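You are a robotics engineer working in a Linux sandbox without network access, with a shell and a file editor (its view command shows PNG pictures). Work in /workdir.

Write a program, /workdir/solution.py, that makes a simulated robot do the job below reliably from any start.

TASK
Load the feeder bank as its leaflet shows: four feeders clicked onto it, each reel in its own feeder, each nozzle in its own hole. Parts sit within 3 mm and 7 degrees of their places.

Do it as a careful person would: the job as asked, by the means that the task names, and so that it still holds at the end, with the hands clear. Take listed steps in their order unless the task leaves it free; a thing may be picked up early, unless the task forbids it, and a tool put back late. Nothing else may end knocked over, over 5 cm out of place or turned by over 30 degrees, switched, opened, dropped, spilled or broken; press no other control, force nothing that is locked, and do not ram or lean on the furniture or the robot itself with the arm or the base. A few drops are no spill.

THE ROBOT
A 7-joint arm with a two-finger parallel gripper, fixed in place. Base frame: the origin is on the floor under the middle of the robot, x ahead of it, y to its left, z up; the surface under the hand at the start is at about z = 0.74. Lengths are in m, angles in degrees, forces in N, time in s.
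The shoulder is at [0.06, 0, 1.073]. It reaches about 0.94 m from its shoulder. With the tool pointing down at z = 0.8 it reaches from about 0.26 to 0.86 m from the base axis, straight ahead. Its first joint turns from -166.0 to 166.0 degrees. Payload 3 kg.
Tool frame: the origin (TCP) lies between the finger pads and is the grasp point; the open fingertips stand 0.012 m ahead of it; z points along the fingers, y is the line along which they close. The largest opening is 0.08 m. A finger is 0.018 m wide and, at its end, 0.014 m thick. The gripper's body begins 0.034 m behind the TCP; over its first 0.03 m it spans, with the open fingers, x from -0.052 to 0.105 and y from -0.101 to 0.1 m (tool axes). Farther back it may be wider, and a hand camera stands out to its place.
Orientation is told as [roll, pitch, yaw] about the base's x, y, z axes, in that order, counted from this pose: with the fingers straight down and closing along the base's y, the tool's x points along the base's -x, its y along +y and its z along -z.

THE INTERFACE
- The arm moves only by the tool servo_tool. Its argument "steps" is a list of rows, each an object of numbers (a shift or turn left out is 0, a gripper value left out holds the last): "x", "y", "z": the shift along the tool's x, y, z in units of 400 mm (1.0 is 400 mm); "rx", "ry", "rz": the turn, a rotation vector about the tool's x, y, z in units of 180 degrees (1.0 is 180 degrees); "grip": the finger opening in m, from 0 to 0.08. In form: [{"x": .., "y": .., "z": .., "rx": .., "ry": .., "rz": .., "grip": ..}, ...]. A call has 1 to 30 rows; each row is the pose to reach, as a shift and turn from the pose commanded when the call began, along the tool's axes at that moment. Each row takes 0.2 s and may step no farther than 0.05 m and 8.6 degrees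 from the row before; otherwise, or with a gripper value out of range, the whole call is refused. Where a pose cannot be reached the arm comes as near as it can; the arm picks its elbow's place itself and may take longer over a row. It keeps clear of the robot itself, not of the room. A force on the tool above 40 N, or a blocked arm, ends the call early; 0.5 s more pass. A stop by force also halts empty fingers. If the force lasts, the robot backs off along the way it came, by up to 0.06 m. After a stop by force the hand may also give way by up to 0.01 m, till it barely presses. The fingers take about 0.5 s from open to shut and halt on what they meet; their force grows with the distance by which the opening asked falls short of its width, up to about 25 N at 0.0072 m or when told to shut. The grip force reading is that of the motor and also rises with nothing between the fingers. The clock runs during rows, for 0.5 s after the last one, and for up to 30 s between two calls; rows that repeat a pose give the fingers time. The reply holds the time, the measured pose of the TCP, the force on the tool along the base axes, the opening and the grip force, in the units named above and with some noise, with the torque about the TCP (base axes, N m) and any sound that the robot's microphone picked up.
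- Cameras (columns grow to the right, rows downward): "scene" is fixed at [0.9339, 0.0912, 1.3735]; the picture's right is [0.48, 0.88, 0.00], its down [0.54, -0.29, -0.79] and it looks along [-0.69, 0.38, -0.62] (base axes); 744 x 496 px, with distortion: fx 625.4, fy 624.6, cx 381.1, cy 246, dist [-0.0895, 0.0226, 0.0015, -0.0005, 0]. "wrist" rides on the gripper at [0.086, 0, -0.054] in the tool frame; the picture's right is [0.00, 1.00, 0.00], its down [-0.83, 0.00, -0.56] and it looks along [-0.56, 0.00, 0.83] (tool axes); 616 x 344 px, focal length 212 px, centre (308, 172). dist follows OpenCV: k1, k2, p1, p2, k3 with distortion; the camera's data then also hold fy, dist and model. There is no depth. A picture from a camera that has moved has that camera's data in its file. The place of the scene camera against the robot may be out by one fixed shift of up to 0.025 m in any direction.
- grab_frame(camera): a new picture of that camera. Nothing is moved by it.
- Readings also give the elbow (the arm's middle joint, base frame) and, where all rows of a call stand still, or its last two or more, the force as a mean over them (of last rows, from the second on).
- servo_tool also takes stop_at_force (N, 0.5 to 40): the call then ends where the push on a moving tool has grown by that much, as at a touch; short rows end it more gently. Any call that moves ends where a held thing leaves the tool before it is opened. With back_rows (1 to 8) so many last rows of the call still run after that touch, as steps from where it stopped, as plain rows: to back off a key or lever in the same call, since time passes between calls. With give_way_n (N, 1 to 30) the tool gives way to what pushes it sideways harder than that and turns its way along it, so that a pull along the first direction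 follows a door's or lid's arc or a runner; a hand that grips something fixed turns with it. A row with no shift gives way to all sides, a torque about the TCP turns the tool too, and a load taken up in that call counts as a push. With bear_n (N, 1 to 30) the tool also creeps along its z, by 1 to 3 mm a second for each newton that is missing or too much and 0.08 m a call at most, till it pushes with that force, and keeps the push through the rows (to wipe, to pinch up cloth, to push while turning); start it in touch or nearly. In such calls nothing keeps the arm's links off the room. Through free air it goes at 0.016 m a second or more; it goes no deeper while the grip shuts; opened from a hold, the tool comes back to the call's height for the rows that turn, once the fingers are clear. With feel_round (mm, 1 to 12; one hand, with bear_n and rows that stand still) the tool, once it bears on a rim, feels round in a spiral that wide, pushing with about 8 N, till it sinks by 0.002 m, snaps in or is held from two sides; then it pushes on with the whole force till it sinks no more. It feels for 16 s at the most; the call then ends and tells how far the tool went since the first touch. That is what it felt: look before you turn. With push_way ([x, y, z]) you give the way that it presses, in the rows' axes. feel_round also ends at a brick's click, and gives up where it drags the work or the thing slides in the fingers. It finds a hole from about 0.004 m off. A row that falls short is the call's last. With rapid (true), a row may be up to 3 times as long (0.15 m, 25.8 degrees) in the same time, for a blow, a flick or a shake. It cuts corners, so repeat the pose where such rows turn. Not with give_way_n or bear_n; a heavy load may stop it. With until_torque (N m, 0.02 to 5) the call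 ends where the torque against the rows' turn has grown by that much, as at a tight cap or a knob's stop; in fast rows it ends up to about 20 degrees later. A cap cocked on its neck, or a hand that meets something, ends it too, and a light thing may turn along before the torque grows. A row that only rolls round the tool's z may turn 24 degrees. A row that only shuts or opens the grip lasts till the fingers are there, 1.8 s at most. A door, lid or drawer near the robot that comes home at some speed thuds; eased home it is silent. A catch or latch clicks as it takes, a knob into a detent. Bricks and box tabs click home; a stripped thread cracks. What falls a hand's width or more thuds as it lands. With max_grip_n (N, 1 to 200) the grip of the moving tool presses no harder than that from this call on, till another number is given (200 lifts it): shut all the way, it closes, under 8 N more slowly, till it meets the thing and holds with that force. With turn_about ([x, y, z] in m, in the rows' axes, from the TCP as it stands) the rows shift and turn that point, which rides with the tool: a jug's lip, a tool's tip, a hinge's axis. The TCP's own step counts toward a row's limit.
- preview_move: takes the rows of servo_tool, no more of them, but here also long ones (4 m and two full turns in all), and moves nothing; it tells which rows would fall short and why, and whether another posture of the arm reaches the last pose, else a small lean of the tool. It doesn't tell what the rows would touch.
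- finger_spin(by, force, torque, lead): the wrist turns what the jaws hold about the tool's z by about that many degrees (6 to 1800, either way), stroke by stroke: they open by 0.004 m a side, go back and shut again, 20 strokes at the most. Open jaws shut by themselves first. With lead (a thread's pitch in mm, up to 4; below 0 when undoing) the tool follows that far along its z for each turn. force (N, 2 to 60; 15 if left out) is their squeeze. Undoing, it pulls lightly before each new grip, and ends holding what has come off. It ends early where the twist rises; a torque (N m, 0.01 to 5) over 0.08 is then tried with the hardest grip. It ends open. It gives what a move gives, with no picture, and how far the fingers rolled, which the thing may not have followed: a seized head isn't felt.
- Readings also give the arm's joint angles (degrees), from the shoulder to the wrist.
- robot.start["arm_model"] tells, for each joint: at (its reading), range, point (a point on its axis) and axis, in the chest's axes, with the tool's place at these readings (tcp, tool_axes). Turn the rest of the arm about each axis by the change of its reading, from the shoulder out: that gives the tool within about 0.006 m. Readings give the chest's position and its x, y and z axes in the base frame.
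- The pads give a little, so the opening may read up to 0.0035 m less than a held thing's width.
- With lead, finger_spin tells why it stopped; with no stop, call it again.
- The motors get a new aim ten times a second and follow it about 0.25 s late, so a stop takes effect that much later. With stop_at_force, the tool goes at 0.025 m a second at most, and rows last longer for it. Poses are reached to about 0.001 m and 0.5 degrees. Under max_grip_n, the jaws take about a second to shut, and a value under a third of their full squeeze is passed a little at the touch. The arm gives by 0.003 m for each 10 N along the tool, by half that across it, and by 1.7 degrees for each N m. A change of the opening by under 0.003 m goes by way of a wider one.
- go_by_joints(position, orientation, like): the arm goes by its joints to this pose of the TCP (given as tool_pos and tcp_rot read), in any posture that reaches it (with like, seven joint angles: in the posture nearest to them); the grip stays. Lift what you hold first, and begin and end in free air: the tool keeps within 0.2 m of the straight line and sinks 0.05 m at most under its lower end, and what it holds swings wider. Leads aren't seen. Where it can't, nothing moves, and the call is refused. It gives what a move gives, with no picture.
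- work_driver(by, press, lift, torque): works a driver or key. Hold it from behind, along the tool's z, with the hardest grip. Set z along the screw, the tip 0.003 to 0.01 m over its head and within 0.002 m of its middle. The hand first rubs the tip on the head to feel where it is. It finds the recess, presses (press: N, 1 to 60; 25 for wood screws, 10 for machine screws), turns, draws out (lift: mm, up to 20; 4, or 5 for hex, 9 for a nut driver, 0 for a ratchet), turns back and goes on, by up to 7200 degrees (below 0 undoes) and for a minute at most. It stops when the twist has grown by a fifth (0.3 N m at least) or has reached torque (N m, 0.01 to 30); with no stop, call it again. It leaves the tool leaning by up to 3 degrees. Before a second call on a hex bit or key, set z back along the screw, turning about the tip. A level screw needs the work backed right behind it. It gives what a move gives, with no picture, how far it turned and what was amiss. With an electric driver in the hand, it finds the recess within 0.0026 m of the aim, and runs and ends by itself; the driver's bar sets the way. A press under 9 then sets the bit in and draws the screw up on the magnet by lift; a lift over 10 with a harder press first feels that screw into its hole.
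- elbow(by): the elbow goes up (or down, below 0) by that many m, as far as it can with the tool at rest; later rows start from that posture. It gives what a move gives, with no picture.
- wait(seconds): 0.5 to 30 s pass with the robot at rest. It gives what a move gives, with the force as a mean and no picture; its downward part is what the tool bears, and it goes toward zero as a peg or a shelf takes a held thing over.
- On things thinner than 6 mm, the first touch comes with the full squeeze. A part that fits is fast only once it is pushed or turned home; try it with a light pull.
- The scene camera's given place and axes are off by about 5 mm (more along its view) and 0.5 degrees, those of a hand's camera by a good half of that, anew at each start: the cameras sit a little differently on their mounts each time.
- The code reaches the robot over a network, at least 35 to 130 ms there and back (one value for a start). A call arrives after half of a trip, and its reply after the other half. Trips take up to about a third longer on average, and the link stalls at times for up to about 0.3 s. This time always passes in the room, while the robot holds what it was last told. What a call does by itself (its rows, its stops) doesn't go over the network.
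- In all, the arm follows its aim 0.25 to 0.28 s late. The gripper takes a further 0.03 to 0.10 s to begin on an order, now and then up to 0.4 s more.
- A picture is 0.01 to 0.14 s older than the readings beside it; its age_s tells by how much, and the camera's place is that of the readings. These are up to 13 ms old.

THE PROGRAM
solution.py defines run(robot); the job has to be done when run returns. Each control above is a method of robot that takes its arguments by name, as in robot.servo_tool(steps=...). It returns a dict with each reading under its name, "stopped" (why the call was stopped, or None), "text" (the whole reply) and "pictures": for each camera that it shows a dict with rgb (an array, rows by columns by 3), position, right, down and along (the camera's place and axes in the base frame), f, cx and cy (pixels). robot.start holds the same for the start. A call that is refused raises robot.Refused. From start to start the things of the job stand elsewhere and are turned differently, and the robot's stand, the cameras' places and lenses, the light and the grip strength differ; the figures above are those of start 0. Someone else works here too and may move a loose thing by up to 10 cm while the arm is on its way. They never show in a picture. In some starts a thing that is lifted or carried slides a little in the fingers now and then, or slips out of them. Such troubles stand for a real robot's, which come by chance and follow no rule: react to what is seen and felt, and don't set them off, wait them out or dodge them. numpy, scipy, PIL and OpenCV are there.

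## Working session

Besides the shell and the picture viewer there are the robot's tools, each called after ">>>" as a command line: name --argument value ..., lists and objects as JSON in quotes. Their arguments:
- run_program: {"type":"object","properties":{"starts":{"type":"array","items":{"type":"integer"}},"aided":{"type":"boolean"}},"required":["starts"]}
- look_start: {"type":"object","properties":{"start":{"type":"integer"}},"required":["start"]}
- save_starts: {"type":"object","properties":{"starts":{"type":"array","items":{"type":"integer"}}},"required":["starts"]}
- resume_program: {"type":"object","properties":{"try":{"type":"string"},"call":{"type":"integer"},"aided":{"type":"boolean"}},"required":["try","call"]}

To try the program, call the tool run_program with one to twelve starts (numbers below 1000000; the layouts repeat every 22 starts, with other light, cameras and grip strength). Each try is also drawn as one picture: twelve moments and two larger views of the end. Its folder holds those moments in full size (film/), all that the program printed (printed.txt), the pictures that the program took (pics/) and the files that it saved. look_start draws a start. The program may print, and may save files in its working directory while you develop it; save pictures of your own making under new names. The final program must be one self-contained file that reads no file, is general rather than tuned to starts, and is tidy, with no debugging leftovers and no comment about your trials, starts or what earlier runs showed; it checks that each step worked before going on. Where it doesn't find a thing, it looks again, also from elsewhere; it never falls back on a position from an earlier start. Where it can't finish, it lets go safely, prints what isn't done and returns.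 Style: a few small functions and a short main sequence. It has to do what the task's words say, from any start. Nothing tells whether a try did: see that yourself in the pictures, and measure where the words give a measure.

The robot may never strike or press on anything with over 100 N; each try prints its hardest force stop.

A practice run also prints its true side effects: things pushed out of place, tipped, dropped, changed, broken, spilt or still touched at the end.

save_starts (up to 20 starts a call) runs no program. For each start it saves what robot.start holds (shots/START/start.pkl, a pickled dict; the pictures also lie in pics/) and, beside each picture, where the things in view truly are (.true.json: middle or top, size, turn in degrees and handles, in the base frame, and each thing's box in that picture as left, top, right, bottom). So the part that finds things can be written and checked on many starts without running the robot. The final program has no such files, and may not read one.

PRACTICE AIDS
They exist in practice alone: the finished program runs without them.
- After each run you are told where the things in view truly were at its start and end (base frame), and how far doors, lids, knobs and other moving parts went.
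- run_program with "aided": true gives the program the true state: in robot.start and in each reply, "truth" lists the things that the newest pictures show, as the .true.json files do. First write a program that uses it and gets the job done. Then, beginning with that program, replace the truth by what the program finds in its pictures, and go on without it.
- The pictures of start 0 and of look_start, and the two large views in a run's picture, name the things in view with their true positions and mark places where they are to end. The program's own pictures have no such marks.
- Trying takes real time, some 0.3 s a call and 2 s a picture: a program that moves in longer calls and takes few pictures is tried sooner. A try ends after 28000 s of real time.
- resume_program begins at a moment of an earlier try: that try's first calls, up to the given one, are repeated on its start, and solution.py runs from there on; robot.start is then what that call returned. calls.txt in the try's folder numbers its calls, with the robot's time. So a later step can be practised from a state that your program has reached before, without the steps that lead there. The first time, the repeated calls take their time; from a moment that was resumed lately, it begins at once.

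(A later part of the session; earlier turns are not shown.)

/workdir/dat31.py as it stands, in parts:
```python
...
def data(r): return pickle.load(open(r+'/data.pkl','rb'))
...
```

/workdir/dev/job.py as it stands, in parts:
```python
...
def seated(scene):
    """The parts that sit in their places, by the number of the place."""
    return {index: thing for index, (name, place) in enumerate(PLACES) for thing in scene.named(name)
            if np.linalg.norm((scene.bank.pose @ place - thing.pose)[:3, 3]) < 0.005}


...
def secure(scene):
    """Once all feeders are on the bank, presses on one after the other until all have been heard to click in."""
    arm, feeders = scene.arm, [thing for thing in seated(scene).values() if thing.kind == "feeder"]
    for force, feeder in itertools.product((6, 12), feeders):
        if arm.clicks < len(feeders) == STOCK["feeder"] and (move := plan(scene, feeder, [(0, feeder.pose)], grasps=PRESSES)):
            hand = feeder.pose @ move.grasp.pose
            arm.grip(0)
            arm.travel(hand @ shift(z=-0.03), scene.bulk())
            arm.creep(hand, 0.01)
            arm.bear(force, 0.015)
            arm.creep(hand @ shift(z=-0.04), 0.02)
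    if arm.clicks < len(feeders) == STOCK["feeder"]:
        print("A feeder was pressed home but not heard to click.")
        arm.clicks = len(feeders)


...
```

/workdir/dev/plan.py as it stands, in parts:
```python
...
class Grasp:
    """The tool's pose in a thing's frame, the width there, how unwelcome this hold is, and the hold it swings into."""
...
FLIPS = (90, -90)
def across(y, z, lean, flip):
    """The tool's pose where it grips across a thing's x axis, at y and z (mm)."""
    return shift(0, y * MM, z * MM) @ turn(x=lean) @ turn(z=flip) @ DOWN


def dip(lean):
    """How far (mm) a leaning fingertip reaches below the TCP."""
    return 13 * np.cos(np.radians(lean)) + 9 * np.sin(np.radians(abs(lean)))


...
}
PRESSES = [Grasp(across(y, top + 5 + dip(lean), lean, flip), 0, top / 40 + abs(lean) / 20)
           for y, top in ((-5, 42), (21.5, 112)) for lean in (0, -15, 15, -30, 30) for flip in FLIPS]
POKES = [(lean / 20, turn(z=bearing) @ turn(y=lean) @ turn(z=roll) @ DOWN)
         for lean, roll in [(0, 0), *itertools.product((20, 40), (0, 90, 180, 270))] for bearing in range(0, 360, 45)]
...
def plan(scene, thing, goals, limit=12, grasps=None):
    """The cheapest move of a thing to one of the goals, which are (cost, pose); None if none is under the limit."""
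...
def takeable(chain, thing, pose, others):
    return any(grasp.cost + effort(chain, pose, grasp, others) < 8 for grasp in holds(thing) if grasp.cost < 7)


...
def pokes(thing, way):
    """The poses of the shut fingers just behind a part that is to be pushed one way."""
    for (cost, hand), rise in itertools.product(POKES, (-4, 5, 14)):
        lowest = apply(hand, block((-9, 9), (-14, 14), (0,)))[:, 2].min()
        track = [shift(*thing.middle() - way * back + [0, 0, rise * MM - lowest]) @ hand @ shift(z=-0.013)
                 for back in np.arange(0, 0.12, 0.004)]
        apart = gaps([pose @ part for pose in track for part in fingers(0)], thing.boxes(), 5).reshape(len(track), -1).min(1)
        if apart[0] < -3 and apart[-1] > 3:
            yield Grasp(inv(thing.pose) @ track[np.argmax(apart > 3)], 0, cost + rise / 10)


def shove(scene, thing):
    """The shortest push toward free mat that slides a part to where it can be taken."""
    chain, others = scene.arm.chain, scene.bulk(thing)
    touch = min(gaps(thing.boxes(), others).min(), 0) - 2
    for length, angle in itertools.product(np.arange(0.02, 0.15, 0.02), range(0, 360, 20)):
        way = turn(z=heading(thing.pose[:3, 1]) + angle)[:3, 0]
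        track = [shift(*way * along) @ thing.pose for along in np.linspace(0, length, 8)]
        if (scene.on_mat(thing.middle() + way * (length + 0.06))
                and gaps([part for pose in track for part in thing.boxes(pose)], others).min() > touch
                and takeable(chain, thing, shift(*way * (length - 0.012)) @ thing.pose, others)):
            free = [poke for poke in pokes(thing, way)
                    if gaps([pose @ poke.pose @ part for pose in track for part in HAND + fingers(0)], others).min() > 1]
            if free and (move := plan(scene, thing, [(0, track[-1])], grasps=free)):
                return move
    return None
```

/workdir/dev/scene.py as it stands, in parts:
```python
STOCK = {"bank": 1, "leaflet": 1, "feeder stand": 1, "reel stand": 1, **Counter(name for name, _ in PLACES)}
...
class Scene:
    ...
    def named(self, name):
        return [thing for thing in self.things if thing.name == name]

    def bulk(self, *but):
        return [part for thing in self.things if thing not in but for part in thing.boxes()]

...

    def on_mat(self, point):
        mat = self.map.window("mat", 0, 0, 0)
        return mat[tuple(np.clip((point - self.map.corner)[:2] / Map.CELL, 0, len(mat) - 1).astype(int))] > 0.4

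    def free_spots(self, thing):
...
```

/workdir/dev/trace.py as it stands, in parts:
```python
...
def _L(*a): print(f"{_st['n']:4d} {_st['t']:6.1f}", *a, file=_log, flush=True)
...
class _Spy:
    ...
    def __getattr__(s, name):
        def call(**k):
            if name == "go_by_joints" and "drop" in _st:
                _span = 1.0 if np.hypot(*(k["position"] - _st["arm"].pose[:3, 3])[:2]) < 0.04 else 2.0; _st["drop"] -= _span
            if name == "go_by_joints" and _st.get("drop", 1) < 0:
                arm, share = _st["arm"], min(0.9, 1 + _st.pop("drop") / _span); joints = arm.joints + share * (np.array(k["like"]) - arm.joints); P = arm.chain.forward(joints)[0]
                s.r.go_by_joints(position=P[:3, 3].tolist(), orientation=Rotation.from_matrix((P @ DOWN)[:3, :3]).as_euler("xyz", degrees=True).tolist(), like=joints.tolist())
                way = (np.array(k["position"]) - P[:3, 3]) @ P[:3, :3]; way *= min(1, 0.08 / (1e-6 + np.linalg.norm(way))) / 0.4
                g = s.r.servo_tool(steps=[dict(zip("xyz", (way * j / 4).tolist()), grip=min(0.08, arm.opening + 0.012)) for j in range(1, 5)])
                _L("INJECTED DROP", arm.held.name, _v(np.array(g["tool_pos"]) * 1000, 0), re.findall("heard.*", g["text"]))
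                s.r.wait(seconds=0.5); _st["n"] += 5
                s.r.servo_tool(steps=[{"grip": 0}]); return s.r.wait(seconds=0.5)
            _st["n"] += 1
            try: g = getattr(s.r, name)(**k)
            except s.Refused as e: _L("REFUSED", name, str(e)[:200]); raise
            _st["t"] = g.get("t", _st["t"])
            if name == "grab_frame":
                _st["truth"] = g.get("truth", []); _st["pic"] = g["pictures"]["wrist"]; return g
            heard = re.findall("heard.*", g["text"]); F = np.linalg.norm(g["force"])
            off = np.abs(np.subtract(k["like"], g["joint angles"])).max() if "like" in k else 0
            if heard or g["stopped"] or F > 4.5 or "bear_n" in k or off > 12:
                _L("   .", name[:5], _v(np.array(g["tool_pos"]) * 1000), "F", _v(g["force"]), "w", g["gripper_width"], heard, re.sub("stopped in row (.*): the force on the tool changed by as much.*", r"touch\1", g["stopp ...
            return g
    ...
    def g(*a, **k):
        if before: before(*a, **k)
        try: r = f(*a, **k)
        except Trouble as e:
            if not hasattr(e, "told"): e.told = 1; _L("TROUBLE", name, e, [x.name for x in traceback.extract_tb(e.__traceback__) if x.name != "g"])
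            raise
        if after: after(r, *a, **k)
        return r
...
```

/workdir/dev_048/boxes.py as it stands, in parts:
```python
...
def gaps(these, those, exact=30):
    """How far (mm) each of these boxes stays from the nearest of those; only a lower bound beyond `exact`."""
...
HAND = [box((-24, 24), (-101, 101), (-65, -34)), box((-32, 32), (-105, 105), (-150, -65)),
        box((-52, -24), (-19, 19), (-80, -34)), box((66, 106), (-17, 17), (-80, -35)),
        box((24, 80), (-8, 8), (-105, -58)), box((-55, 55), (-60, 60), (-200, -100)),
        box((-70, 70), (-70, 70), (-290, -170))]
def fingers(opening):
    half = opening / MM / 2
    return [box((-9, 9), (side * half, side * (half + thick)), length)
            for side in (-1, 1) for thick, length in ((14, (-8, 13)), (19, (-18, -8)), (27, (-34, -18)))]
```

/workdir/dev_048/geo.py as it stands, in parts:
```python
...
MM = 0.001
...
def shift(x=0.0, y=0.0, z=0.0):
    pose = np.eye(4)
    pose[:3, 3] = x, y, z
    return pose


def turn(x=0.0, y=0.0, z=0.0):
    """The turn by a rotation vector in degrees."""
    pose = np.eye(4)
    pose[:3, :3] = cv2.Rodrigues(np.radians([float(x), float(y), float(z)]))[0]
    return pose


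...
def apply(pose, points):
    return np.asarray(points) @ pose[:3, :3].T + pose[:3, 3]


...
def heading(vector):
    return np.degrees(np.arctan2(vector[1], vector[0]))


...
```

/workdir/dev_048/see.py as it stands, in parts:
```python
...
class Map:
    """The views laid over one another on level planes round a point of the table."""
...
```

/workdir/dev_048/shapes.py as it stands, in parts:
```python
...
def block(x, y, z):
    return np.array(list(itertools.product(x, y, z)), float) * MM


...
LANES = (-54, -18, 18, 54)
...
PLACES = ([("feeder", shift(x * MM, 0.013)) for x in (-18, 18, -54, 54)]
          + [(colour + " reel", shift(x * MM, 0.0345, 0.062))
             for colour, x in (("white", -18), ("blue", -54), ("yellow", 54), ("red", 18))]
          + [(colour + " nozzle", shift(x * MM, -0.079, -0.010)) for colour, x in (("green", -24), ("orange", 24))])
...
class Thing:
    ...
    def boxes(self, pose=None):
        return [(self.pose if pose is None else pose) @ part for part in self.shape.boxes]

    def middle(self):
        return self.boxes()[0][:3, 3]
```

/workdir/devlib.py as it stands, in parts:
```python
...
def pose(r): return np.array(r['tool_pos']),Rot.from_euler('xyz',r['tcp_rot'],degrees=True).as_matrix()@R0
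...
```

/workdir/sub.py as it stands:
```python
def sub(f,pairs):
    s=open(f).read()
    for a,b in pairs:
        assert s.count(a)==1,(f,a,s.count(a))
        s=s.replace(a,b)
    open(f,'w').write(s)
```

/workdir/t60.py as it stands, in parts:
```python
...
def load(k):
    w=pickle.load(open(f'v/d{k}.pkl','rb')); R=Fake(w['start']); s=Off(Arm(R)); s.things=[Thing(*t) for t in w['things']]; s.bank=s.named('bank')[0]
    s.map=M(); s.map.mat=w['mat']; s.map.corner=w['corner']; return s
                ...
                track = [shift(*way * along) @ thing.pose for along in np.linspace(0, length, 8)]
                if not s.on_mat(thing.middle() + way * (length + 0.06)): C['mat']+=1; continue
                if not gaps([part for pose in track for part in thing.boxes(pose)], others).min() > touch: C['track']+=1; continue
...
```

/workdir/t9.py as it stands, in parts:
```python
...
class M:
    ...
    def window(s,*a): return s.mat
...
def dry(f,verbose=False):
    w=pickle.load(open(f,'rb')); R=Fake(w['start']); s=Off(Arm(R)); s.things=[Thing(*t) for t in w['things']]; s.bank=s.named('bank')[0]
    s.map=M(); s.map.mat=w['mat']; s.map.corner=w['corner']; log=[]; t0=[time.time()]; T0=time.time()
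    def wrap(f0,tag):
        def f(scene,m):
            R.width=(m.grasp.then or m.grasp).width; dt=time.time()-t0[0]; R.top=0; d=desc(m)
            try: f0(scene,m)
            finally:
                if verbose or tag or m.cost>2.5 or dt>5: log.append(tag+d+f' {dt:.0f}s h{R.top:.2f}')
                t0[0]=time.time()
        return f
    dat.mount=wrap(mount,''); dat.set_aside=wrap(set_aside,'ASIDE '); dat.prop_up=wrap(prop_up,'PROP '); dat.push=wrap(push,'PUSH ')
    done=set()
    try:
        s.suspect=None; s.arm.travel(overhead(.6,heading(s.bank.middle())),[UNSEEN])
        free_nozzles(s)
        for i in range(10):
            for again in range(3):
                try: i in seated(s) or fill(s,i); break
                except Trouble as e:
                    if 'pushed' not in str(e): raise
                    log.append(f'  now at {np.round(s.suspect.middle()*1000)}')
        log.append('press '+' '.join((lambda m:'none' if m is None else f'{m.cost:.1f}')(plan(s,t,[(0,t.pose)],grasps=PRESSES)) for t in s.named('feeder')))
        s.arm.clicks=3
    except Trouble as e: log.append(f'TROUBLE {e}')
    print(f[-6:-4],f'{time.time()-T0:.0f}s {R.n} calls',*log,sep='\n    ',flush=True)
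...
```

>>> run_program --starts '[82,85]' --aided true

```text
start 82: the program ran to its end; ended at 1218 s after 769 calls; force stops 0; side effects: none; picture: runs/049_start82/film.png
truly, at the start (base frame, m): feeder bank middle [0.457, 0.463, 0.751], turned 0.0 degrees; mini reel middle [0.691, 0.496, 0.793], turned -6.0 degrees; mini reel middle [0.624, 0.502, 0.793], turned -6.0 degrees; mini reel middle [0.725, 0.492, 0.793], turned -6.0 degrees; mini reel middle [0.657, 0.499, 0.793], turned -6.0 degrees; placer nozzle middle [0.594, 0.503, 0.756], turned -80.0 degrees; placer nozzle middle [0.751, 0.338, 0.756], turned -7.0 degrees; tape feeder middle [0.231, 0.493, 0.772], turned -1.0 degrees; tape feeder middle [0.265, 0.493, 0.772], turned -1.0 degrees; tape feeder middle [0.299, 0.492, 0.772], turned -1.0 degrees; tape feeder middle [0.574, 0.308, 0.749], turned -80.0 degrees; feeder stand middle [0.282, 0.492, 0.746], turned -1.0 degrees; feeder bank leaflet middle [0.469, 0.699, 0.873], turned -1.0 degrees; reel stand middle [0.671, 0.466, 0.751], turned -6.0 degrees
truly, at the end (base frame, m): feeder bank middle [0.456, 0.463, 0.751], turned 0.0 degrees; mini reel middle [0.402, 0.497, 0.824], turned 0.0 degrees; mini reel middle [0.439, 0.497, 0.824], turned 0.0 degrees; mini reel middle [0.474, 0.5, 0.824], turned 0.0 degrees; mini reel middle [0.511, 0.496, 0.824], turned 0.0 degrees; placer nozzle middle [0.599, 0.539, 0.748], turned -9.0 degrees; placer nozzle middle [0.751, 0.338, 0.756], turned -7.0 degrees; tape feeder middle [0.511, 0.476, 0.781], turned 0.0 degrees; tape feeder middle [0.475, 0.476, 0.781], turned 0.0 degrees; tape feeder middle [0.403, 0.477, 0.781], turned 0.0 degrees; tape feeder middle [0.439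, 0.476, 0.781], turned 0.0 degrees; feeder stand middle [0.282, 0.492, 0.746], turned -1.0 degrees; reel stand middle [0.671, 0.466, 0.751], turned -6.0 degrees
Looking again: the feeder is not between the fingers.
Looking again: the blue reel is not between the fingers.
Looking again: the red reel is not where it should be.
Looking again: the green nozzle is not between the fingers.
Looking again: no green nozzle can be taken to its place.
Looking again: no green nozzle can be taken to its place.
Looking again: no green nozzle can be taken to its place.
Not in place: green nozzle, orange nozzle.

start 85: the program ran to its end; ended at 1239 s after 929 calls; force stops 0; side effects: none; picture: runs/049_start85/film.png
truly, at the start (base frame, m): feeder bank middle [0.615, 0.11, 0.751], turned -44.0 degrees; mini reel middle [0.799, 0.001, 0.793], turned -48.0 degrees; mini reel middle [0.753, 0.051, 0.793], turned -48.0 degrees; mini reel middle [0.822, -0.024, 0.793], turned -48.0 degrees; mini reel middle [0.776, 0.026, 0.793], turned -48.0 degrees; placer nozzle middle [0.809, -0.124, 0.756], turned -166.0 degrees; placer nozzle middle [0.539, -0.026, 0.756], turned -48.0 degrees; tape feeder middle [0.469, 0.295, 0.772], turned -41.0 degrees; tape feeder middle [0.494, 0.273, 0.772], turned -41.0 degrees; tape feeder middle [0.52, 0.25, 0.772], turned -41.0 degrees; tape feeder middle [0.545, 0.228, 0.772], turned -41.0 degrees; feeder stand middle [0.507, 0.262, 0.746], turned -41.0 degrees; reel stand middle [0.765, -0.007, 0.751], turned -48.0 degrees; feeder bank leaflet middle [0.791, 0.263, 0.873], turned -45.0 degrees
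truly, at the end (base frame, m): feeder bank middle [0.614, 0.11, 0.751], turned -43.0 degrees; mini reel middle [0.597, 0.171, 0.824], turned -43.0 degrees; mini reel middle [0.624, 0.146, 0.824], turned 137.0 degrees; mini reel middle [0.65, 0.121, 0.824], turned -43.0 degrees; mini reel middle [0.676, 0.097, 0.824], turned -43.0 degrees; placer nozzle middle [0.542, 0.068, 0.768], turned -140.0 degrees; placer nozzle middle [0.577, 0.035, 0.768], turned -31.0 degrees; tape feeder middle [0.662, 0.082, 0.781], turned -43.0 degrees; tape feeder middle [0.583, 0.156, 0.781], turned -44.0 degrees; tape feeder middle [0.609, 0.131, 0.781], turned -43.0 degrees; tape feeder middle [0.636, 0.107, 0.781], turned -44.0 degrees; reel stand middle [0.765, -0.007, 0.751], turned -48.0 degrees; thumb nut middle [1.018, -0.303, 0.83], turned -45.0 degrees; feeder bank leaflet middle [0.791, 0.263, 0.873], turned -45.0 degrees
Looking again: the feeder is not between the fingers.
Looking again: the white reel is not between the fingers.
A feeder was pressed home but not heard to click.
Looking again: the green nozzle is not between the fingers.
The bank is loaded.
```

```bash
cd /workdir; for k in 82 85; do echo == $k; grep 'INJECT\|TROUBLE\|odd\|PROP\|ASIDE\|PUSH\|SEARCH\|SECURE' runs/049_start$k/log.txt | cut -c1-150; done
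```

```text
== 82
  36   54.4    odd tape feeder [0.574, 0.308, 0.749] -80.0 90 [0.74, 0.758]
  36   54.4 ASIDE feeder cost 3.6 w45 g[-8 -36 22] lean 18/72 to [447 296 816] cpu67
 165  224.7 INJECTED DROP feeder [404 472 900] ['heard: thud']
 170  224.7 TROUBLE mount the feeder is not between the fingers ['mount', 'bring', 'travel', 'jump', 'note']
 189  257.1 SEARCH feeder [404 478 859] missing [] ['0.51', '0.49', '0.52', '0.62'] cpu132
 208  310.4 SEARCHED feeder 0.52 [230.0 492.7 752.0] yaw-0.6 up[-0.01 -0.02 1.00] TRUE[0.7 -0.0 1.0] yaw-1.0 tilt0 cpu162
 208  310.4 SEARCHED feeder 0.66 [368.2 484.3 762.6] yaw1.6 up[1.00 -0.00 -0.04] TRUE[0.2 0.3 1.2] yaw-20.0 tilt90 cpu162
 208  310.4    odd tape feeder [0.348, 0.484, 0.762] -20.0 90 [0.753, 0.771]
 208  310.4 ASIDE feeder cost 8.5 w45 g[15 -36 22] lean 5/85 to [507 296 816] cpu165
 330  476.7 SECURE clicks 1 done 4
 420  577.4 INJECTED DROP blue reel [677 484 991] ['heard: thud']
 425  577.4 TROUBLE mount the blue reel is not between the fingers ['mount', 'bring', 'travel', 'creep', 'jump', 'note']
 446  612.9 SEARCH blue reel [677 484 950] missing ['red reel'] ['0.38'] cpu222
 460  661.0 SEARCHED blue reel 0.79 [704.8 485.1 805.0] yaw-6.0 up[-0.33 0.00 0.94] TRUE[0.2 -0.1 0.0] yaw-6.0 tilt19 cpu255
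 482  718.5    odd mini reel [0.705, 0.485, 0.805] -6.0 19 [0.754, 0.856]
 482  718.5    odd mini reel [0.728, 0.492, 0.793] -6.0 5 [0.742, 0.844]
 564  840.2 TROUBLE pick the red reel is not where it should be ['pick', 'confirm']
 584  867.4 SEARCH red reel [727 491 793] missing [] ['0.81'] cpu308
 598  895.4 SEARCHED red reel 0.86 [724.6 492.1 791.2] yaw-186.3 up[0.01 -0.03 1.00] TRUE[0.6 0.1 1.8] yaw-6.0 tilt1 cpu327
 657  977.7 INJECTED DROP green nozzle [592 503 867] []
 662  977.7 TROUBLE mount the green nozzle is not between the fingers ['mount', 'bring', 'travel', 'creep', 'jump', 'note']
 684 1014.0 SEARCH green nozzle [593 504 833] missing [] ['0.64'] cpu346
 698 1047.4 SEARCHED green nozzle 0.72 [596.3 523.5 748.9] yaw-190.5 up[-0.00 1.00 0.09] TRUE[0.0 -2.3 -0.4] yaw-9.0 tilt90 cpu357
 698 1047.4    odd placer nozzle [0.599, 0.539, 0.748] -9.0 90 [0.738, 0.758]
 698 1047.4 TROUBLE fill no green nozzle can be taken to its place ['fill']
 718 1091.1 SEARCH green nozzle [593 504 833] missing [] ['0.67'] cpu379
 732 1121.9 SEARCHED green nozzle 0.73 [596.7 523.8 748.4] yaw-188.3 up[-0.00 0.99 0.13] TRUE[-0.2 -2.4 -0.8] yaw-9.0 tilt90 cpu388
 732 1121.9    odd placer nozzle [0.599, 0.539, 0.748] -9.0 90 [0.738, 0.758]
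 732 1121.9 TROUBLE fill no green nozzle can be taken to its place ['fill']
 752 1169.7 SEARCH green nozzle [593 504 833] missing [] ['0.68'] cpu414
 766 1198.9 SEARCHED green nozzle 0.74 [596.4 523.5 747.0] yaw-187.8 up[0.00 0.99 0.16] TRUE[-0.3 -1.6 -0.3] yaw-9.0 tilt90 cpu424
 766 1198.9    odd placer nozzle [0.599, 0.539, 0.748] -9.0 90 [0.738, 0.758]
 766 1198.9 TROUBLE fill no green nozzle can be taken to its place ['fill']
== 85
 119  166.8 INJECTED DROP feeder [565 174 900] ['heard: thud']
 124  166.8 TROUBLE mount the feeder is not between the fingers ['mount', 'bring', 'travel', 'jump', 'note']
 143  196.5 SEARCH feeder [568 178 859] missing ['feeder stand'] ['0.54', '0.52', '0.60', '0.66'] cpu85
 162  250.4 SEARCHED feeder 0.60 [492.1 273.0 751.1] yaw-41.4 up[-0.04 -0.03 1.00] TRUE[0.7 0.7 2.0] yaw-41.0 tilt0 cpu124
 162  250.4 SEARCHED feeder 0.65 [502.3 190.6 761.3] yaw-52.4 up[-1.00 -0.01 0.01] TRUE[-0.5 -0.3 0.5] yaw87.0 tilt90 cpu124
 199  333.2    odd tape feeder [0.514, 0.175, 0.762] 87.0 90 [0.753, 0.771]
 234  382.6 ASIDE feeder cost 7.3 w45 g[-16 -36 22] lean 17/72 to [465 28 816] cpu152
 316  476.3 SECURE clicks 2 done 4
 347  509.7 INJECTED DROP white reel [755 51 960] []
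 352  509.7 TROUBLE mount the white reel is not between the fingers ['mount', 'bring', 'travel', 'creep', 'jump', 'note']
 371  541.2 SEARCH white reel [755 51 920] missing ['white reel'] [] cpu191
 382  585.8 SEARCHED white reel 0.78 [730.7 80.7 788.5] yaw-219.7 up[-0.88 -0.06 0.47] TRUE[1.3 -0.4 -0.7] yaw-47.0 tilt60 cpu210
 382  585.8    odd mini reel [0.731, 0.081, 0.787] -47.0 60 [0.756, 0.819]
 382  585.8 ASIDE yellow reel cost 2.2 w11 g[0 0 41] lean 1/0 to [604 -111 791] cpu221
 422  656.5 ASIDE white reel cost 8.8 w62 g[-6 21 0] lean 36/0 to [694 -201 791] cpu228
 498  748.1 SECURE clicks 3 done 5
 644  910.9 SECURE clicks 5 done 7
 684  949.1 SECURE clicks 5 done 8
 700  966.6 INJECTED DROP green nozzle [708 -7 912] ['heard: thud']
 705  966.6 TROUBLE mount the green nozzle is not between the fingers ['mount', 'bring', 'travel', 'jump', 'note']
 725  996.6 SEARCH green nozzle [709 -7 878] missing [] ['0.65'] cpu255
 739 1033.3 SEARCHED green nozzle 0.69 [688.4 -19.5 771.5] yaw-263.6 up[-0.01 1.00 -0.07] TRUE[0.1 0.6 -0.6] yaw-88.0 tilt90 cpu263
 739 1033.3    odd mini reel [0.597, 0.171, 0.824] -43.0 5 [0.77, 0.878]
 739 1033.3    odd mini reel [0.624, 0.146, 0.824] 137.0 95 [0.77, 0.878]
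 739 1033.3    odd mini reel [0.65, 0.121, 0.824] -43.0 5 [0.77, 0.878]
 739 1033.3    odd placer nozzle [0.673, -0.02, 0.771] -88.0 90 [0.762, 0.781]
 739 1033.3 SECURE clicks 5 done 8
 739 1033.3 ASIDE green nozzle cost 6.0 w32 g[0 9 15] lean 0/4 to [617 -110 750] cpu267
 777 1083.8 PROP green nozzle cost 0.1 w16 g[0 8 11] lean 0/0 to [827 -76 757] cpu268
 872 1181.8 SECURE clicks 5 done 9
 907 1215.1 SECURE clicks 5 done 10
 929 1239.1    odd mini reel [0.597, 0.171, 0.824] -43.0 5 [0.77, 0.878]
 929 1239.1    odd mini reel [0.624, 0.146, 0.824] 137.0 95 [0.769, 0.878]
 929 1239.1    odd mini reel [0.65, 0.121, 0.824] -43.0 5 [0.77, 0.878]
 929 1239.1 SECURE clicks 5 done 10
```

View /workdir/runs/049_start82/film.png

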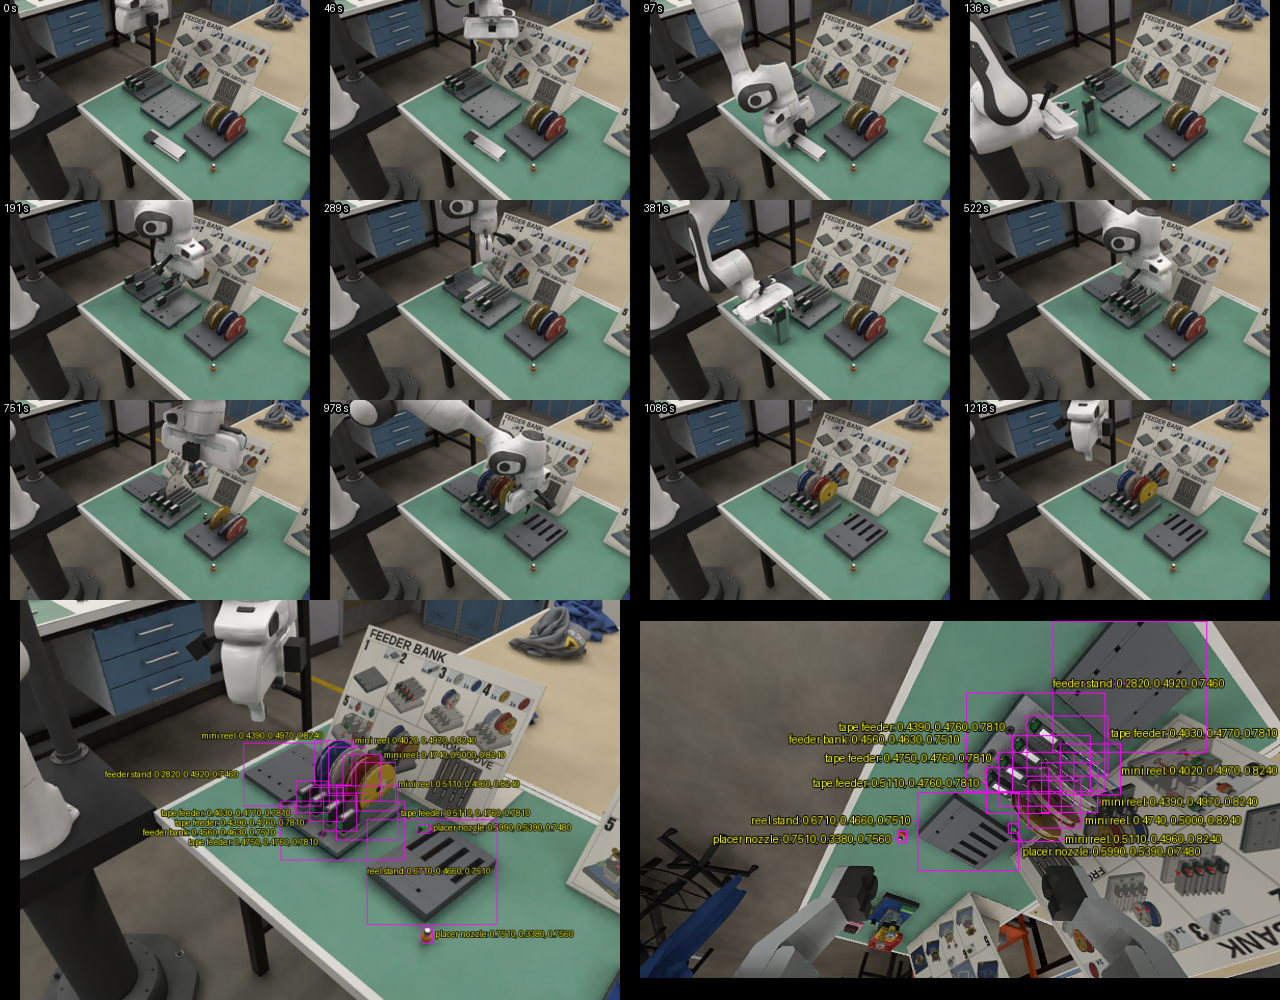

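```bash
cd /workdir; ls runs/049_start82/*.pkl; cp runs/049_start82/world0698.pkl v/d92.pkl; time python3 t60.py 92; grep -n 'SECURE\|heard' runs/049_start85/log.txt | cut -c1-170 | head -40
```

```text
runs/049_start82/search0189.pkl
runs/049_start82/search0446.pkl
runs/049_start82/search0584.pkl
runs/049_start82/search0684.pkl
runs/049_start82/search0718.pkl
runs/049_start82/search0752.pkl
runs/049_start82/snaps.pkl
runs/049_start82/world0036.pkl
runs/049_start82/world0208.pkl
runs/049_start82/world0482.pkl
runs/049_start82/world0598.pkl
runs/049_start82/world0698.pkl
runs/049_start82/world0732.pkl
runs/049_start82/world0766.pkl
92 green nozzle [598.69 537.21 750.11] [-0.    1.    0.09] 0.8043786901469269
 touch -2 [('bank', 56), ('leaflet', 45), ('reel stand', 4), ('feeder', 71), ('yellow reel', 75)]
  Counter({'mat': 86, 'track': 24, 'take': 15, ('free', True): 1})
14:  62  109.8    . servo [607.1 128.0 802.7] F [1.5 -1.1 -1.5] w 0.0178 ['heard: snap'] touch9 
28:  97  144.9    . servo [633.5 103.4 802.9] F [-1.9 -0.4 2.2] w 0.0178 ['heard: snap']  
29:  99  147.3    . servo [633.4 103.4 802.9] F [0.9 0.9 -0.5] w 0.0219 ['heard: pop']  
33: 119  166.8 INJECTED DROP feeder [565 174 900] ['heard: thud']
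52: 227  376.7    . servo [580.2 152.5 805.4] F [0.2 -0.5 1.7] w 0.0175 ['heard: snap']  
68: 308  469.2    . servo [658.0 77.8 804.3] F [0.6 0.2 -3.0] w 0.0177 ['heard: snap'] touch7 
69: 311  472.9    . servo [658.0 77.9 804.4] F [0.0 -0.1 0.5] w 0.021 ['heard: pop']  
71: 316  476.3 SECURE clicks 2 done 4
72: 322  484.7    . servo [606.1 127.3 816.7] F [0.4 0.2 0.1] w 0.0 ['heard: snap'] touch12 
73: 331  494.1    . servo [632.2 102.5 816.5] F [-0.2 0.3 0.7] w 0.0 ['heard: snap'] touch9 
90: 437  684.1    . servo [721.3 63.7 883.0] F [1.0 -0.3 1.6] w 0.0109 ['heard: pop']  
98: 498  748.1 SECURE clicks 3 done 5
109: 636  904.7    . servo [669.6 90.5 865.8] F [-0.1 -0.1 -0.3] w 0.0111 ['heard: snap'] touch13 
111: 644  910.9 SECURE clicks 5 done 7
117: 684  949.1 SECURE clicks 5 done 8
120: 700  966.6 INJECTED DROP green nozzle [708 -7 912] ['heard: thud']
130: 739 1033.3 SECURE clicks 5 done 8
144: 872 1181.8 SECURE clicks 5 done 9
150: 907 1215.1 SECURE clicks 5 done 10
155: 929 1239.1 SECURE clicks 5 done 10
real	0m7.773s
user	0m7.476s
sys	0m0.231s
```

```bash
cd /workdir; sed -n 50,125p runs/049_start85/log.txt | cut -c1-190
```

```text
 219  368.2    fit bank  0.83/82 [-0.4 0.4 -0.1] [-0.0 0.0 0.1] TRUE[0.7 -0.6 0.3] yaw-44.0 tilt0
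 226  375.9    . servo [579.9 152.5 805.4] F [0.9 0.1 -1.9] w 0.0175 [] touch10 
 227  376.7    . servo [580.2 152.5 805.4] F [0.2 -0.5 1.7] w 0.0175 ['heard: snap']  
 234  382.6    fit feeder  0.70/266 [-0.1 0.2 0.1] [0.0 -0.0 -0.1] TRUE[0.3 -0.1 0.2] yaw-44.0 tilt0
 234  382.6 ASIDE feeder cost 7.3 w45 g[-16 -36 22] lean 17/72 to [465 28 816] cpu152
 238  393.3    fit feeder  0.53/227 [-0.0 0.9 -0.9] [-0.9 -0.0 0.0] TRUE[-0.5 -1.5 1.3] yaw87.0 tilt90
 268  426.5    . servo [467.5 0.5 851.3] F [-0.3 0.2 -0.1] w 0.0458 [] touch15 
 276  433.1    fit feeder  0.45/204 [-1.6 0.0 1.3] [-0.0 0.0 -0.0] TRUE[0.6 -0.1 1.1] yaw150.0 tilt90
 276  433.1 MOUNT feeder cost 1.8 w18 g[0 -5 41] lean 75/15 to [662 82 762] cpu153
 284  442.8    fit feeder  0.50/275 [0.7 -0.1 1.4] [-0.0 -0.0 0.0] TRUE[-0.1 -0.0 -0.3] yaw150.0 tilt90
 300  460.4    fit held feeder hand 0.78/127 [-0.1 0.2 -0.4] [0.2 0.1 0.1] TRUE[-0.8 0.1 -0.7] yaw-43.0 tilt1
 300  460.4    fit held feeder hand 0.76/132 [-0.0 1.2 -0.9] [0.4 0.1 0.1] TRUE[-0.9 -0.7 -0.2] yaw-43.0 tilt1
 300  460.4    fit held feeder hand 0.77/134 [0.1 -1.8 8.2] [-0.1 0.1 0.0] TRUE[-1.0 -0.6 0.4] yaw-43.0 tilt1
 300  460.4    fit held feeder hand 0.76/131 [-0.0 -8.3 -3.6] [0.4 0.1 0.1] TRUE[-0.9 -0.9 -0.1] yaw-43.0 tilt1
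 300  460.4    fit held feeder hand 0.76/132 [0.0 -10.7 6.0] [0.4 0.1 0.1] TRUE[-0.9 -1.1 -0.0] yaw-43.0 tilt1
 300  460.4    fit held feeder hand 0.75/132 [-0.0 10.6 1.6] [0.3 0.1 0.1] TRUE[-0.9 -0.6 -0.1] yaw-43.0 tilt1
 300  460.4    fit held feeder hand 0.36/166 [0.1 -2.6 3.9] [3.7 0.0 -0.1] TRUE[-1.0 11.6 6.6] yaw-43.0 tilt1
 301  462.0    fit bank  0.38/15 [0.1 0.0 0.0] [-0.0 0.0 -0.0] TRUE[0.2 -0.2 0.2] yaw-44.0 tilt0
 308  469.2    . servo [658.0 77.8 804.3] F [0.6 0.2 -3.0] w 0.0177 ['heard: snap'] touch7 
 311  472.9    . servo [658.0 77.9 804.4] F [0.0 -0.1 0.5] w 0.021 ['heard: pop']  
 316  476.3    fit feeder  0.68/273 [-0.4 0.7 0.1] [-0.0 0.0 0.1] TRUE[0.1 -0.3 0.0] yaw-43.0 tilt0
 316  476.3 SECURE clicks 2 done 4
 322  484.7    . servo [606.1 127.3 816.7] F [0.4 0.2 0.1] w 0.0 ['heard: snap'] touch12 
 331  494.1    . servo [632.2 102.5 816.5] F [-0.2 0.3 0.7] w 0.0 ['heard: snap'] touch9 
 334  496.7 MOUNT white reel cost 0.1 w11 g[0 0 41] lean 0/0 to [625 147 824] cpu155
 337  499.6    fit white reel  0.78/63 [-0.3 0.9 0.0] [0.0 -0.0 0.1] TRUE[-0.3 -1.1 -0.0] yaw-48.0 tilt1
 347  509.7 INJECTED DROP white reel [755 51 960] []
 352  509.7 TROUBLE mount the white reel is not between the fingers ['mount', 'bring', 'travel', 'creep', 'jump', 'note']
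 352  509.7 LET GO None
 371  541.2 SEARCH white reel [755 51 920] missing ['white reel'] [] cpu191
 382  585.8 SEARCHED white reel 0.78 [730.7 80.7 788.5] yaw-219.7 up[-0.88 -0.06 0.47] TRUE[1.3 -0.4 -0.7] yaw-47.0 tilt60 cpu210
 382  585.8 SURVEY 8 views; missing [] cpu210 banb:0.82 leal:0.74 feef:0.57 feef:0.56 feef:0.53 feef:0.52 blur:0.79 yelr:0.83 redr:0.75 gren:0.76 oran:0.84 fees:0.64 rees:0.55 whir:0.78
 382  585.8    odd mini reel [0.731, 0.081, 0.787] -47.0 60 [0.756, 0.819]
 382  585.8 ASIDE yellow reel cost 2.2 w11 g[0 0 41] lean 1/0 to [604 -111 791] cpu221
 387  622.0    fit yellow reel  0.48/67 [0.6 0.9 0.0] [-0.0 0.0 0.6] TRUE[-0.4 -0.9 -0.4] yaw-48.0 tilt1
 414  650.0    . servo [604.8 -111.1 831.6] F [0.1 0.1 0.1] w 0.0108 [] touch15 
 422  656.5    fit yellow reel  0.60/63 [-0.6 -0.2 0.0] [0.0 -0.0 0.3] TRUE[0.5 -4.7 -1.0] yaw-90.0 tilt6
 422  656.5 ASIDE white reel cost 8.8 w62 g[-6 21 0] lean 36/0 to [694 -201 791] cpu228
 428  668.0    fit white reel  0.58/89 [0.1 -0.5 -0.0] [-0.5 -0.0 0.3] TRUE[1.2 0.2 -0.7] yaw-47.0 tilt60
 436  679.8    . servo [723.6 58.7 800.3] F [3.5 -3.9 12.7] w 0.0351 []  
 437  684.1    . servo [721.3 63.7 883.0] F [1.0 -0.3 1.6] w 0.0109 ['heard: pop']  
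 454  704.9    . servo [694.1 -200.8 840.6] F [-0.6 -0.6 1.1] w 0.0105 [] touch23 
 462  711.4    fit white reel  0.48/63 [-3.1 -0.5 -0.0] [0.0 -0.0 -0.1] TRUE[0.0 -3.5 -1.0] yaw60.0 tilt95
 462  711.4 MOUNT white reel cost 0.5 w11 g[0 11 40] lean 15/15 to [624 147 824] cpu228
 465  714.3    fit white reel  0.56/64 [-0.3 -0.3 -0.0] [0.0 -0.0 0.3] TRUE[0.4 -3.2 -1.0] yaw60.0 tilt95
 480  730.4    fit bank  0.82/84 [0.3 0.1 -0.0] [-0.0 -0.0 -0.2] TRUE[-0.0 0.3 0.2] yaw-43.0 tilt0
 490  741.2    . servo [631.1 155.4 866.1] F [0.6 -0.3 -0.2] w 0.011 [] touch14 
 498  748.1    fit white reel  0.68/65 [0.6 -0.9 0.0] [0.0 -0.0 0.2] TRUE[0.3 -0.1 0.2] yaw137.0 tilt95
 498  748.1 SECURE clicks 3 done 5
 504  756.2    . servo [624.3 148.0 886.0] F [-0.3 -0.6 0.0] w 0.0001 [] touch11 
 540  801.3    . servo [624.5 147.2 886.0] F [0.1 0.6 0.4] w 0.0001 [] touch15 
 570  838.3 MOUNT blue reel cost 0.9 w11 g[0 0 41] lean 1/0 to [598 172 824] cpu230
 573  841.4    fit blue reel  0.67/63 [0.4 -0.9 0.0] [0.0 -0.0 -0.1] TRUE[0.2 1.1 0.4] yaw-48.0 tilt1
 590  858.4    fit bank  0.53/21 [0.2 0.3 -0.0] [-0.0 -0.0 -0.1] TRUE[0.1 0.1 0.2] yaw-43.0 tilt0
 600  869.7    . servo [598.0 172.3 864.5] F [0.6 0.4 1.8] w 0.0111 [] touch16 
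 608  876.1    fit blue reel  0.70/60 [0.3 -2.1 0.0] [-0.0 -0.0 -0.1] TRUE[-0.2 0.8 0.2] yaw-43.0 tilt4
 608  876.1 MOUNT yellow reel cost 0.7 w11 g[0 -11 40] lean 15/15 to [676 98 824] cpu230
 611  879.4    fit yellow reel  0.59/56 [0.1 -1.8 0.0] [0.0 0.0 -0.3] TRUE[0.5 -2.9 -1.0] yaw-90.0 tilt6
 626  894.1    fit bank  0.43/16 [0.7 -0.0 0.0] [-0.0 -0.0 -0.3] TRUE[-0.4 0.4 0.2] yaw-43.0 tilt0
 636  904.7    . servo [669.6 90.5 865.8] F [-0.1 -0.1 -0.3] w 0.0111 ['heard: snap'] touch13 
 644  910.9    fit yellow reel  0.62/51 [0.5 -0.9 0.0] [-0.0 0.0 -0.4] TRUE[-0.2 -0.1 0.1] yaw-43.0 tilt4
 644  910.9 SECURE clicks 5 done 7
 644  910.9 MOUNT red reel cost 0.7 w11 g[0 0 41] lean 0/0 to [650 123 824] cpu231
 648  915.6    fit red reel  0.53/64 [0.5 -1.4 0.0] [-0.0 -0.0 0.1] TRUE[-0.2 2.0 0.8] yaw-48.0 tilt1
 666  933.9    fit bank  0.34/11 [0.4 0.2 0.0] [-0.0 -0.0 -0.0] TRUE[-0.1 0.2 0.2] yaw-43.0 tilt0
 676  942.7    . servo [650.4 122.8 874.7] F [-0.8 0.8 0.1] w 0.0105 [] touch4 
 684  949.1    fit red reel  0.69/61 [0.4 -1.1 0.0] [-0.0 -0.0 -0.4] TRUE[0.6 -0.2 0.1] yaw-43.0 tilt5
 684  949.1 SECURE clicks 5 done 8
 684  949.1 MOUNT green nozzle cost 0.8 w8 g[0 0 34] lean 1/0 to [542 69 752] cpu233
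 688  954.8    fit green nozzle  0.56/29 [0.6 0.1 0.0] [0.0 -0.0 0.0] TRUE[-0.4 0.2 -0.4] yaw-166.0 tilt0
 700  966.6 INJECTED DROP green nozzle [708 -7 912] ['heard: thud']
 705  966.6 TROUBLE mount the green nozzle is not between the fingers ['mount', 'bring', 'travel', 'jump', 'note']
 705  966.6 LET GO None
 725  996.6 SEARCH green nozzle [709 -7 878] missing [] ['0.65'] cpu255
 739 1033.3 SEARCHED green nozzle 0.69 [688.4 -19.5 771.5] yaw-263.6 up[-0.01 1.00 -0.07] TRUE[0.1 0.6 -0.6] yaw-88.0 tilt90 cpu263
 739 1033.3 SURVEY 9 views; missing [] cpu263 banb:0.82 leal:0.86 fees:0.64 rees:0.65 feef:0.54 feef:0.52 feef:0.50 feef:0.48 whir:0.58 blur:0.76 yelr:0.71 redr:0.64 oran:0.82 gren:0.69
```

```bash
cd /workdir; cat bres.sh mkstate.py; python3 - <<'EOF'
import pickle,glob
r=sorted(glob.glob('runs/008_*'))[0]; d=pickle.load(open(r+'/data.pkl','rb'))
print(d['views'][0][2].keys()); print(d['views'][0][2].get('text'))
EOF
grep -n 'grab_frame' dev/collect.py; sed -n 240,250p runs/048_start82/calls.txt | cut -c1-160; sed -n 192,200p runs/048_start85/calls.txt | cut -c1-160
```

```text
# resume build: sh bres.sh RUN SNAP [experiment file]
cd /workdir; python3 mkstate.py $1 $2 > dev/state.py && sh build.sh "state.py trace.py $3"
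from dat import *
def state(run,n):
    s=snaps(run)[n]; w=wload(run,int(sorted(glob.glob(f'/workdir/runs/{run}/world*'))[0][-8:-4]))
    st={k:w['start'][k] for k in ('arm_model','chest position','chest axes','pictures')}
    conv=lambda o: {k:conv(v) for k,v in o.items()} if isinstance(o,dict) else np.asarray(o).tolist()
    return f"\nSTATE={dict(start=conv(st),things=[(n,P.tolist()) for n,P in s['things']],mount=s['mount'].tolist(),mat=s['mat'].tolist(),hand=s['hand'].tolist())!r}\n"
if __name__=='__main__': print(state(sys.argv[1],int(sys.argv[2])))
dict_keys(['stopped', 'text', 't', 'tool_pos', 'tcp_rot', 'force', 'wrist_torque', 'gripper_width', 'gripper_force', 'joint angles', 'elbow', 'chest position', 'chest axes'])
t: 1.9
tool_pos: [0.4542, 0.2542, 1.0697]
tcp_rot: [0.2, 0.2, 29.2]
force: [0.9, 0.0, -0.5]
wrist_torque: [0.0, 0.01, 0.02]
gripper_width: 0.0801
gripper_force: 0.1
joint angles: [32.9, -13.1, -0.2, 133.4, 0.2, 59.9, 3.5]
elbow: [0.0682, 0.0023, 1.3981]
chest position: [0.0, -0.0001, 1.0732]
chest axes: [[1.0, 0.0, 0.0], [0.0, 1.0, 0.0], [0.0, 0.0, 1.0]]
36:        g=robot.grab_frame(camera='wrist'); out['views'].append((name,g['pictures']['wrist'],{k:v for k,v in r.items() if k not in('truth','pictures')})); add(g['truth'])
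240 401.8 s go_by_joints
241 403.6 s go_by_joints
242 403.7 s grab_frame
243 405.1 s go_by_joints
244 405.3 s grab_frame
245 406.7 s go_by_joints
246 406.9 s grab_frame
247 422.0 s servo_tool
248 423.9 s go_by_joints
249 425.6 s go_by_joints
250 425.8 s grab_frame
192 329.0 s go_by_joints
193 329.8 s go_by_joints
194 330.8 s go_by_joints
195 330.9 s grab_frame
196 341.0 s servo_tool
197 342.6 s go_by_joints
198 344.4 s servo_tool
199 346.2 s go_by_joints
200 346.3 s grab_frame
```

```bash
cd /workdir; cat > e1.py <<'EOF'
from sub import sub
sub('dev/scene.py', [('''    def on_mat(self, point):
        mat = self.map.window("mat", 0, 0, 0)
        return mat[tuple(np.clip((point - self.map.corner)[:2] / Map.CELL, 0, len(mat) - 1).astype(int))] > 0.4
''', '''    def mat_ahead(self, point, way):
        """Whether the mat shows anywhere farther along a way, so that the table does not end at this point."""
        mat = self.map.window("mat", 0, 0, 0)
        cells = (point + np.outer(np.arange(0.05, 0.25, 0.01), way) - self.map.corner)[:, :2] / Map.CELL
        return (mat[tuple(np.clip(cells, 0, len(mat) - 1).astype(int).T)] > 0.5).sum() > 1
''')])
sub('dev/plan.py', [('scene.on_mat(thing.middle() + way * (length + 0.06))', 'scene.mat_ahead(thing.middle() + way * length, way)'),
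('''    for (cost, hand), rise in itertools.product(POKES, (-4, 5, 14)):
        lowest = apply(hand, block((-9, 9), (-14, 14), (0,)))[:, 2].min()
        track = [shift(*thing.middle() - way * back + [0, 0, rise * MM - lowest]) @ hand @ shift(z=-0.013)
                 for back in np.arange(0, 0.12, 0.004)]
''','''    for (cost, hand), rise, aside in itertools.product(POKES, (-4, 5, 14), (0, -6, 6)):
        lowest = apply(hand, block((-9, 9), (-14, 14), (0,)))[:, 2].min()
        tip = thing.middle() + np.cross(way, [0, 0, aside * MM]) + [0, 0, rise * MM - lowest]
        track = [shift(*tip - way * back) @ hand @ shift(z=-0.013) for back in np.arange(0, 0.12, 0.004)]
'''),
('cost + rise / 10)', 'cost + rise / 10 + abs(aside) / 6)'),
('''PRESSES = [Grasp(across(y, top + 5 + dip(lean), lean, flip), 0, top / 40 + abs(lean) / 20)
           for y, top in ((-5, 42), (21.5, 112)) for lean in (0, -15, 15, -30, 30) for flip in FLIPS]
''','''PRESSES = {kind: [Grasp(across(y, top + 5 + dip(lean), lean, flip), 0, abs(lean) / 20)
                  for lean in (0, -15, 15, -30, 30) for flip in FLIPS] for kind, y, top in (("feeder", -5, 42), ("reel", 0, 50))}
''')])
sub('dev/job.py', [('''    """Once all feeders are on the bank, presses on one after the other until all have been heard to click in."""
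    arm, feeders = scene.arm, [thing for thing in seated(scene).values() if thing.kind == "feeder"]
    for force, feeder in itertools.product((6, 12), feeders):
        if arm.clicks < len(feeders) == STOCK["feeder"] and (move := plan(scene, feeder, [(0, feeder.pose)], grasps=PRESSES)):
            hand = feeder.pose @ move.grasp.pose
''','''    """Once all feeders are on the bank, presses on them or their reels until all have been heard to click in."""
    arm, parts = scene.arm, [thing for thing in seated(scene).values() if thing.kind in PRESSES]
    for force, part in itertools.product((6, 12), parts):
        if arm.clicks < len(LANES) <= len(parts) and (move := plan(scene, part, [(0, part.pose)], grasps=PRESSES[part.kind])):
            hand = part.pose @ move.grasp.pose
'''),
('''    if arm.clicks < len(feeders) == STOCK["feeder"]:
        print("A feeder was pressed home but not heard to click.")
        arm.clicks = len(feeders)
''','''    if arm.clicks < len(LANES) and len(parts) == 2 * len(LANES):
        print("A feeder was pressed home but not heard to click.")
        arm.clicks = len(LANES)
''')])
sub('t9.py', [('grasps=PRESSES)) for t in s.named(\'feeder\')','grasps=PRESSES[t.kind])) for t in s.things if t.kind in PRESSES')])
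sub('t60.py', [('s.on_mat(thing.middle() + way * (length + 0.06))','s.mat_ahead(thing.middle() + way * length, way)')])
sub('dev/trace.py', [('''                _st["truth"] = g.get("truth", [])''','''                if "heard" in g.get("text", "") or _st["n"] < 6: _L("FRAME", list(g), re.findall("heard.*", g.get("text", "")))
                _st["truth"] = g.get("truth", [])''')])
EOF
python3 e1.py; (time python3 t59.py 92 83 82 > v/o1.txt 2>&1) 2>&1 | grep real & (time python3 t59.py 84 77 85 > v/o2.txt 2>&1) 2>&1 | grep real; wait; cat v/o1.txt v/o2.txt
```

```text
real	4m8.310s
real	7m46.740s
92
    24s 4 calls
    TROUBLE no green nozzle can be taken to its place
83
    20s 5 calls
    TROUBLE no green nozzle can be taken to its place
82
    200s 307 calls
    PUSH feef c2.0 w0 g[-11,89,30] lean20/20 186s h0.84
      now at [371. 408. 766.]
    feef c6.2 w25 g[0,-45,45] lean24/15 1s h0.90
    press none none none 0.0 0.0 0.0 0.0 none
84
    13s 5 calls
    TROUBLE no green nozzle can be taken to its place
77
    367s 4 calls
    TROUBLE no yellow reel can be taken to its place
85
    82s 308 calls
    feef c0.4 w18 g[0,-5,41] lean0/0 22s h0.90
    PUSH feef c3.1 w0 g[-18,92,43] lean0/0 50s h0.85
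      now at [490. 105. 762.]
    feef c7.2 w32 g[0,-45,41] lean13/0 3s h0.90
    press none none none 0.0 0.0 0.0 0.0 none
```

```bash
cd /workdir; cat > e2.py <<'EOF'
from sub import sub
sub('dev/job.py', [('''    arm, parts = scene.arm, [thing for thing in seated(scene).values() if thing.kind in PRESSES]
''','''    arm, filled = scene.arm, [PLACES[index] for index in seated(scene)]
    parts = [Thing(name, scene.bank.pose @ place) for name, place in filled if "nozzle" not in name]
''')])
EOF
python3 e2.py; cat > t61.py <<'EOF'
from t60 import *
s=load(sys.argv[1])
thing=[t for t in s.things if t.name=='green nozzle'][0]
chain, others = s.arm.chain, s.bulk(thing)
touch = min(gaps(thing.boxes(), others).min(), 0) - 2
print('heading',heading(thing.pose[:3,1]), thing.pose)
for angle in range(0,360,20):
    row=[]
    way = turn(z=heading(thing.pose[:3, 1]) + angle)[:3, 0]
    for length in np.arange(0.02, 0.15, 0.02):
        track = [shift(*way * along) @ thing.pose for along in np.linspace(0, length, 8)]
        a=s.mat_ahead(thing.middle() + way * length,way); b=gaps([part for pose in track for part in thing.boxes(pose)], others).min() > touch
        c=b and takeable(chain, thing, shift(*way * (length - 0.012)) @ thing.pose, others)
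        n=''
        if c:
            P=list(pokes(thing,way)); g=[gaps([pose @ poke.pose @ part for pose in track for part in HAND + fingers(0)], others).min() for poke in P]; n=f'{len(P)}:{max(g,default=-99):.0f}'
        row.append(f"{'m' if a else '-'}{'t' if b else '-'}{'k' if c else '-'}{n}")
    print(angle,way[:2],row,flush=True)
EOF
time python3 t61.py 92
```

```text
heading -100.54270466213399 [[-0.98 -0.02  0.17  0.6 ]
 [ 0.17 -0.09  0.98  0.52]
 [-0.    1.    0.09  0.75]
 [ 0.    0.    0.    1.  ]]
0 [-0.18 -0.98] ['mt-', 'mt-', 'mt-', 'mt-', 'mtk210:-6', 'mt-', 'mt-']
20 [ 0.16 -0.99] ['mt-', 'm--', 'm--', 'm--', 'm--', 'm--', 'm--']
40 [ 0.49 -0.87] ['m--', 'm--', 'm--', 'm--', 'm--', 'm--', 'm--']
60 [ 0.76 -0.65] ['m--', 'm--', 'm--', 'm--', 'm--', 'm--', 'm--']
80 [ 0.94 -0.35] ['m--', 'm--', 'm--', 'm--', 'm--', 'm--', 'm--']
100 [ 1.   -0.01] ['m--', 'm--', 'm--', 'm--', 'm--', 'm--', 'm--']
120 [0.94 0.33] ['m--', 'm--', 'm--', 'm--', 'm--', 'm--', 'm--']
140 [0.77 0.64] ['m--', 'm--', 'm--', 'm--', 'm--', 'm--', 'm--']
160 [0.51 0.86] ['---', '---', '---', '---', '---', '---', '---']
180 [0.18 0.98] ['-t-', '-t-', '---', '---', '---', '---', '---']
200 [-0.16  0.99] ['-t-', '-t-', '---', '---', '---', '---', '---']
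220 [-0.49  0.87] ['-t-', '-t-', '---', '---', '---', '---', '---']
240 [-0.76  0.65] ['mt-', '-t-', '-t-', '---', '---', '---', '---']
260 [-0.94  0.35] ['mt-', 'mt-', 'mt-', 'm--', 'm--', '---', '---']
280 [-1.    0.01] ['-t-', '-t-', '---', '---', '---', '---', '---']
300 [-0.94 -0.33] ['-t-', '-t-', '-t-', '---', '---', '---', '---']
320 [-0.77 -0.64] ['-t-', '-t-', 'mt-', 'm--', 'm--', 'm--', 'm--']
340 [-0.51 -0.86] ['mt-', 'mt-', 'mt-', 'mt-', 'mt-', 'm--', 'm--']
real	0m34.957s
user	0m23.077s
sys	0m0.579s
```

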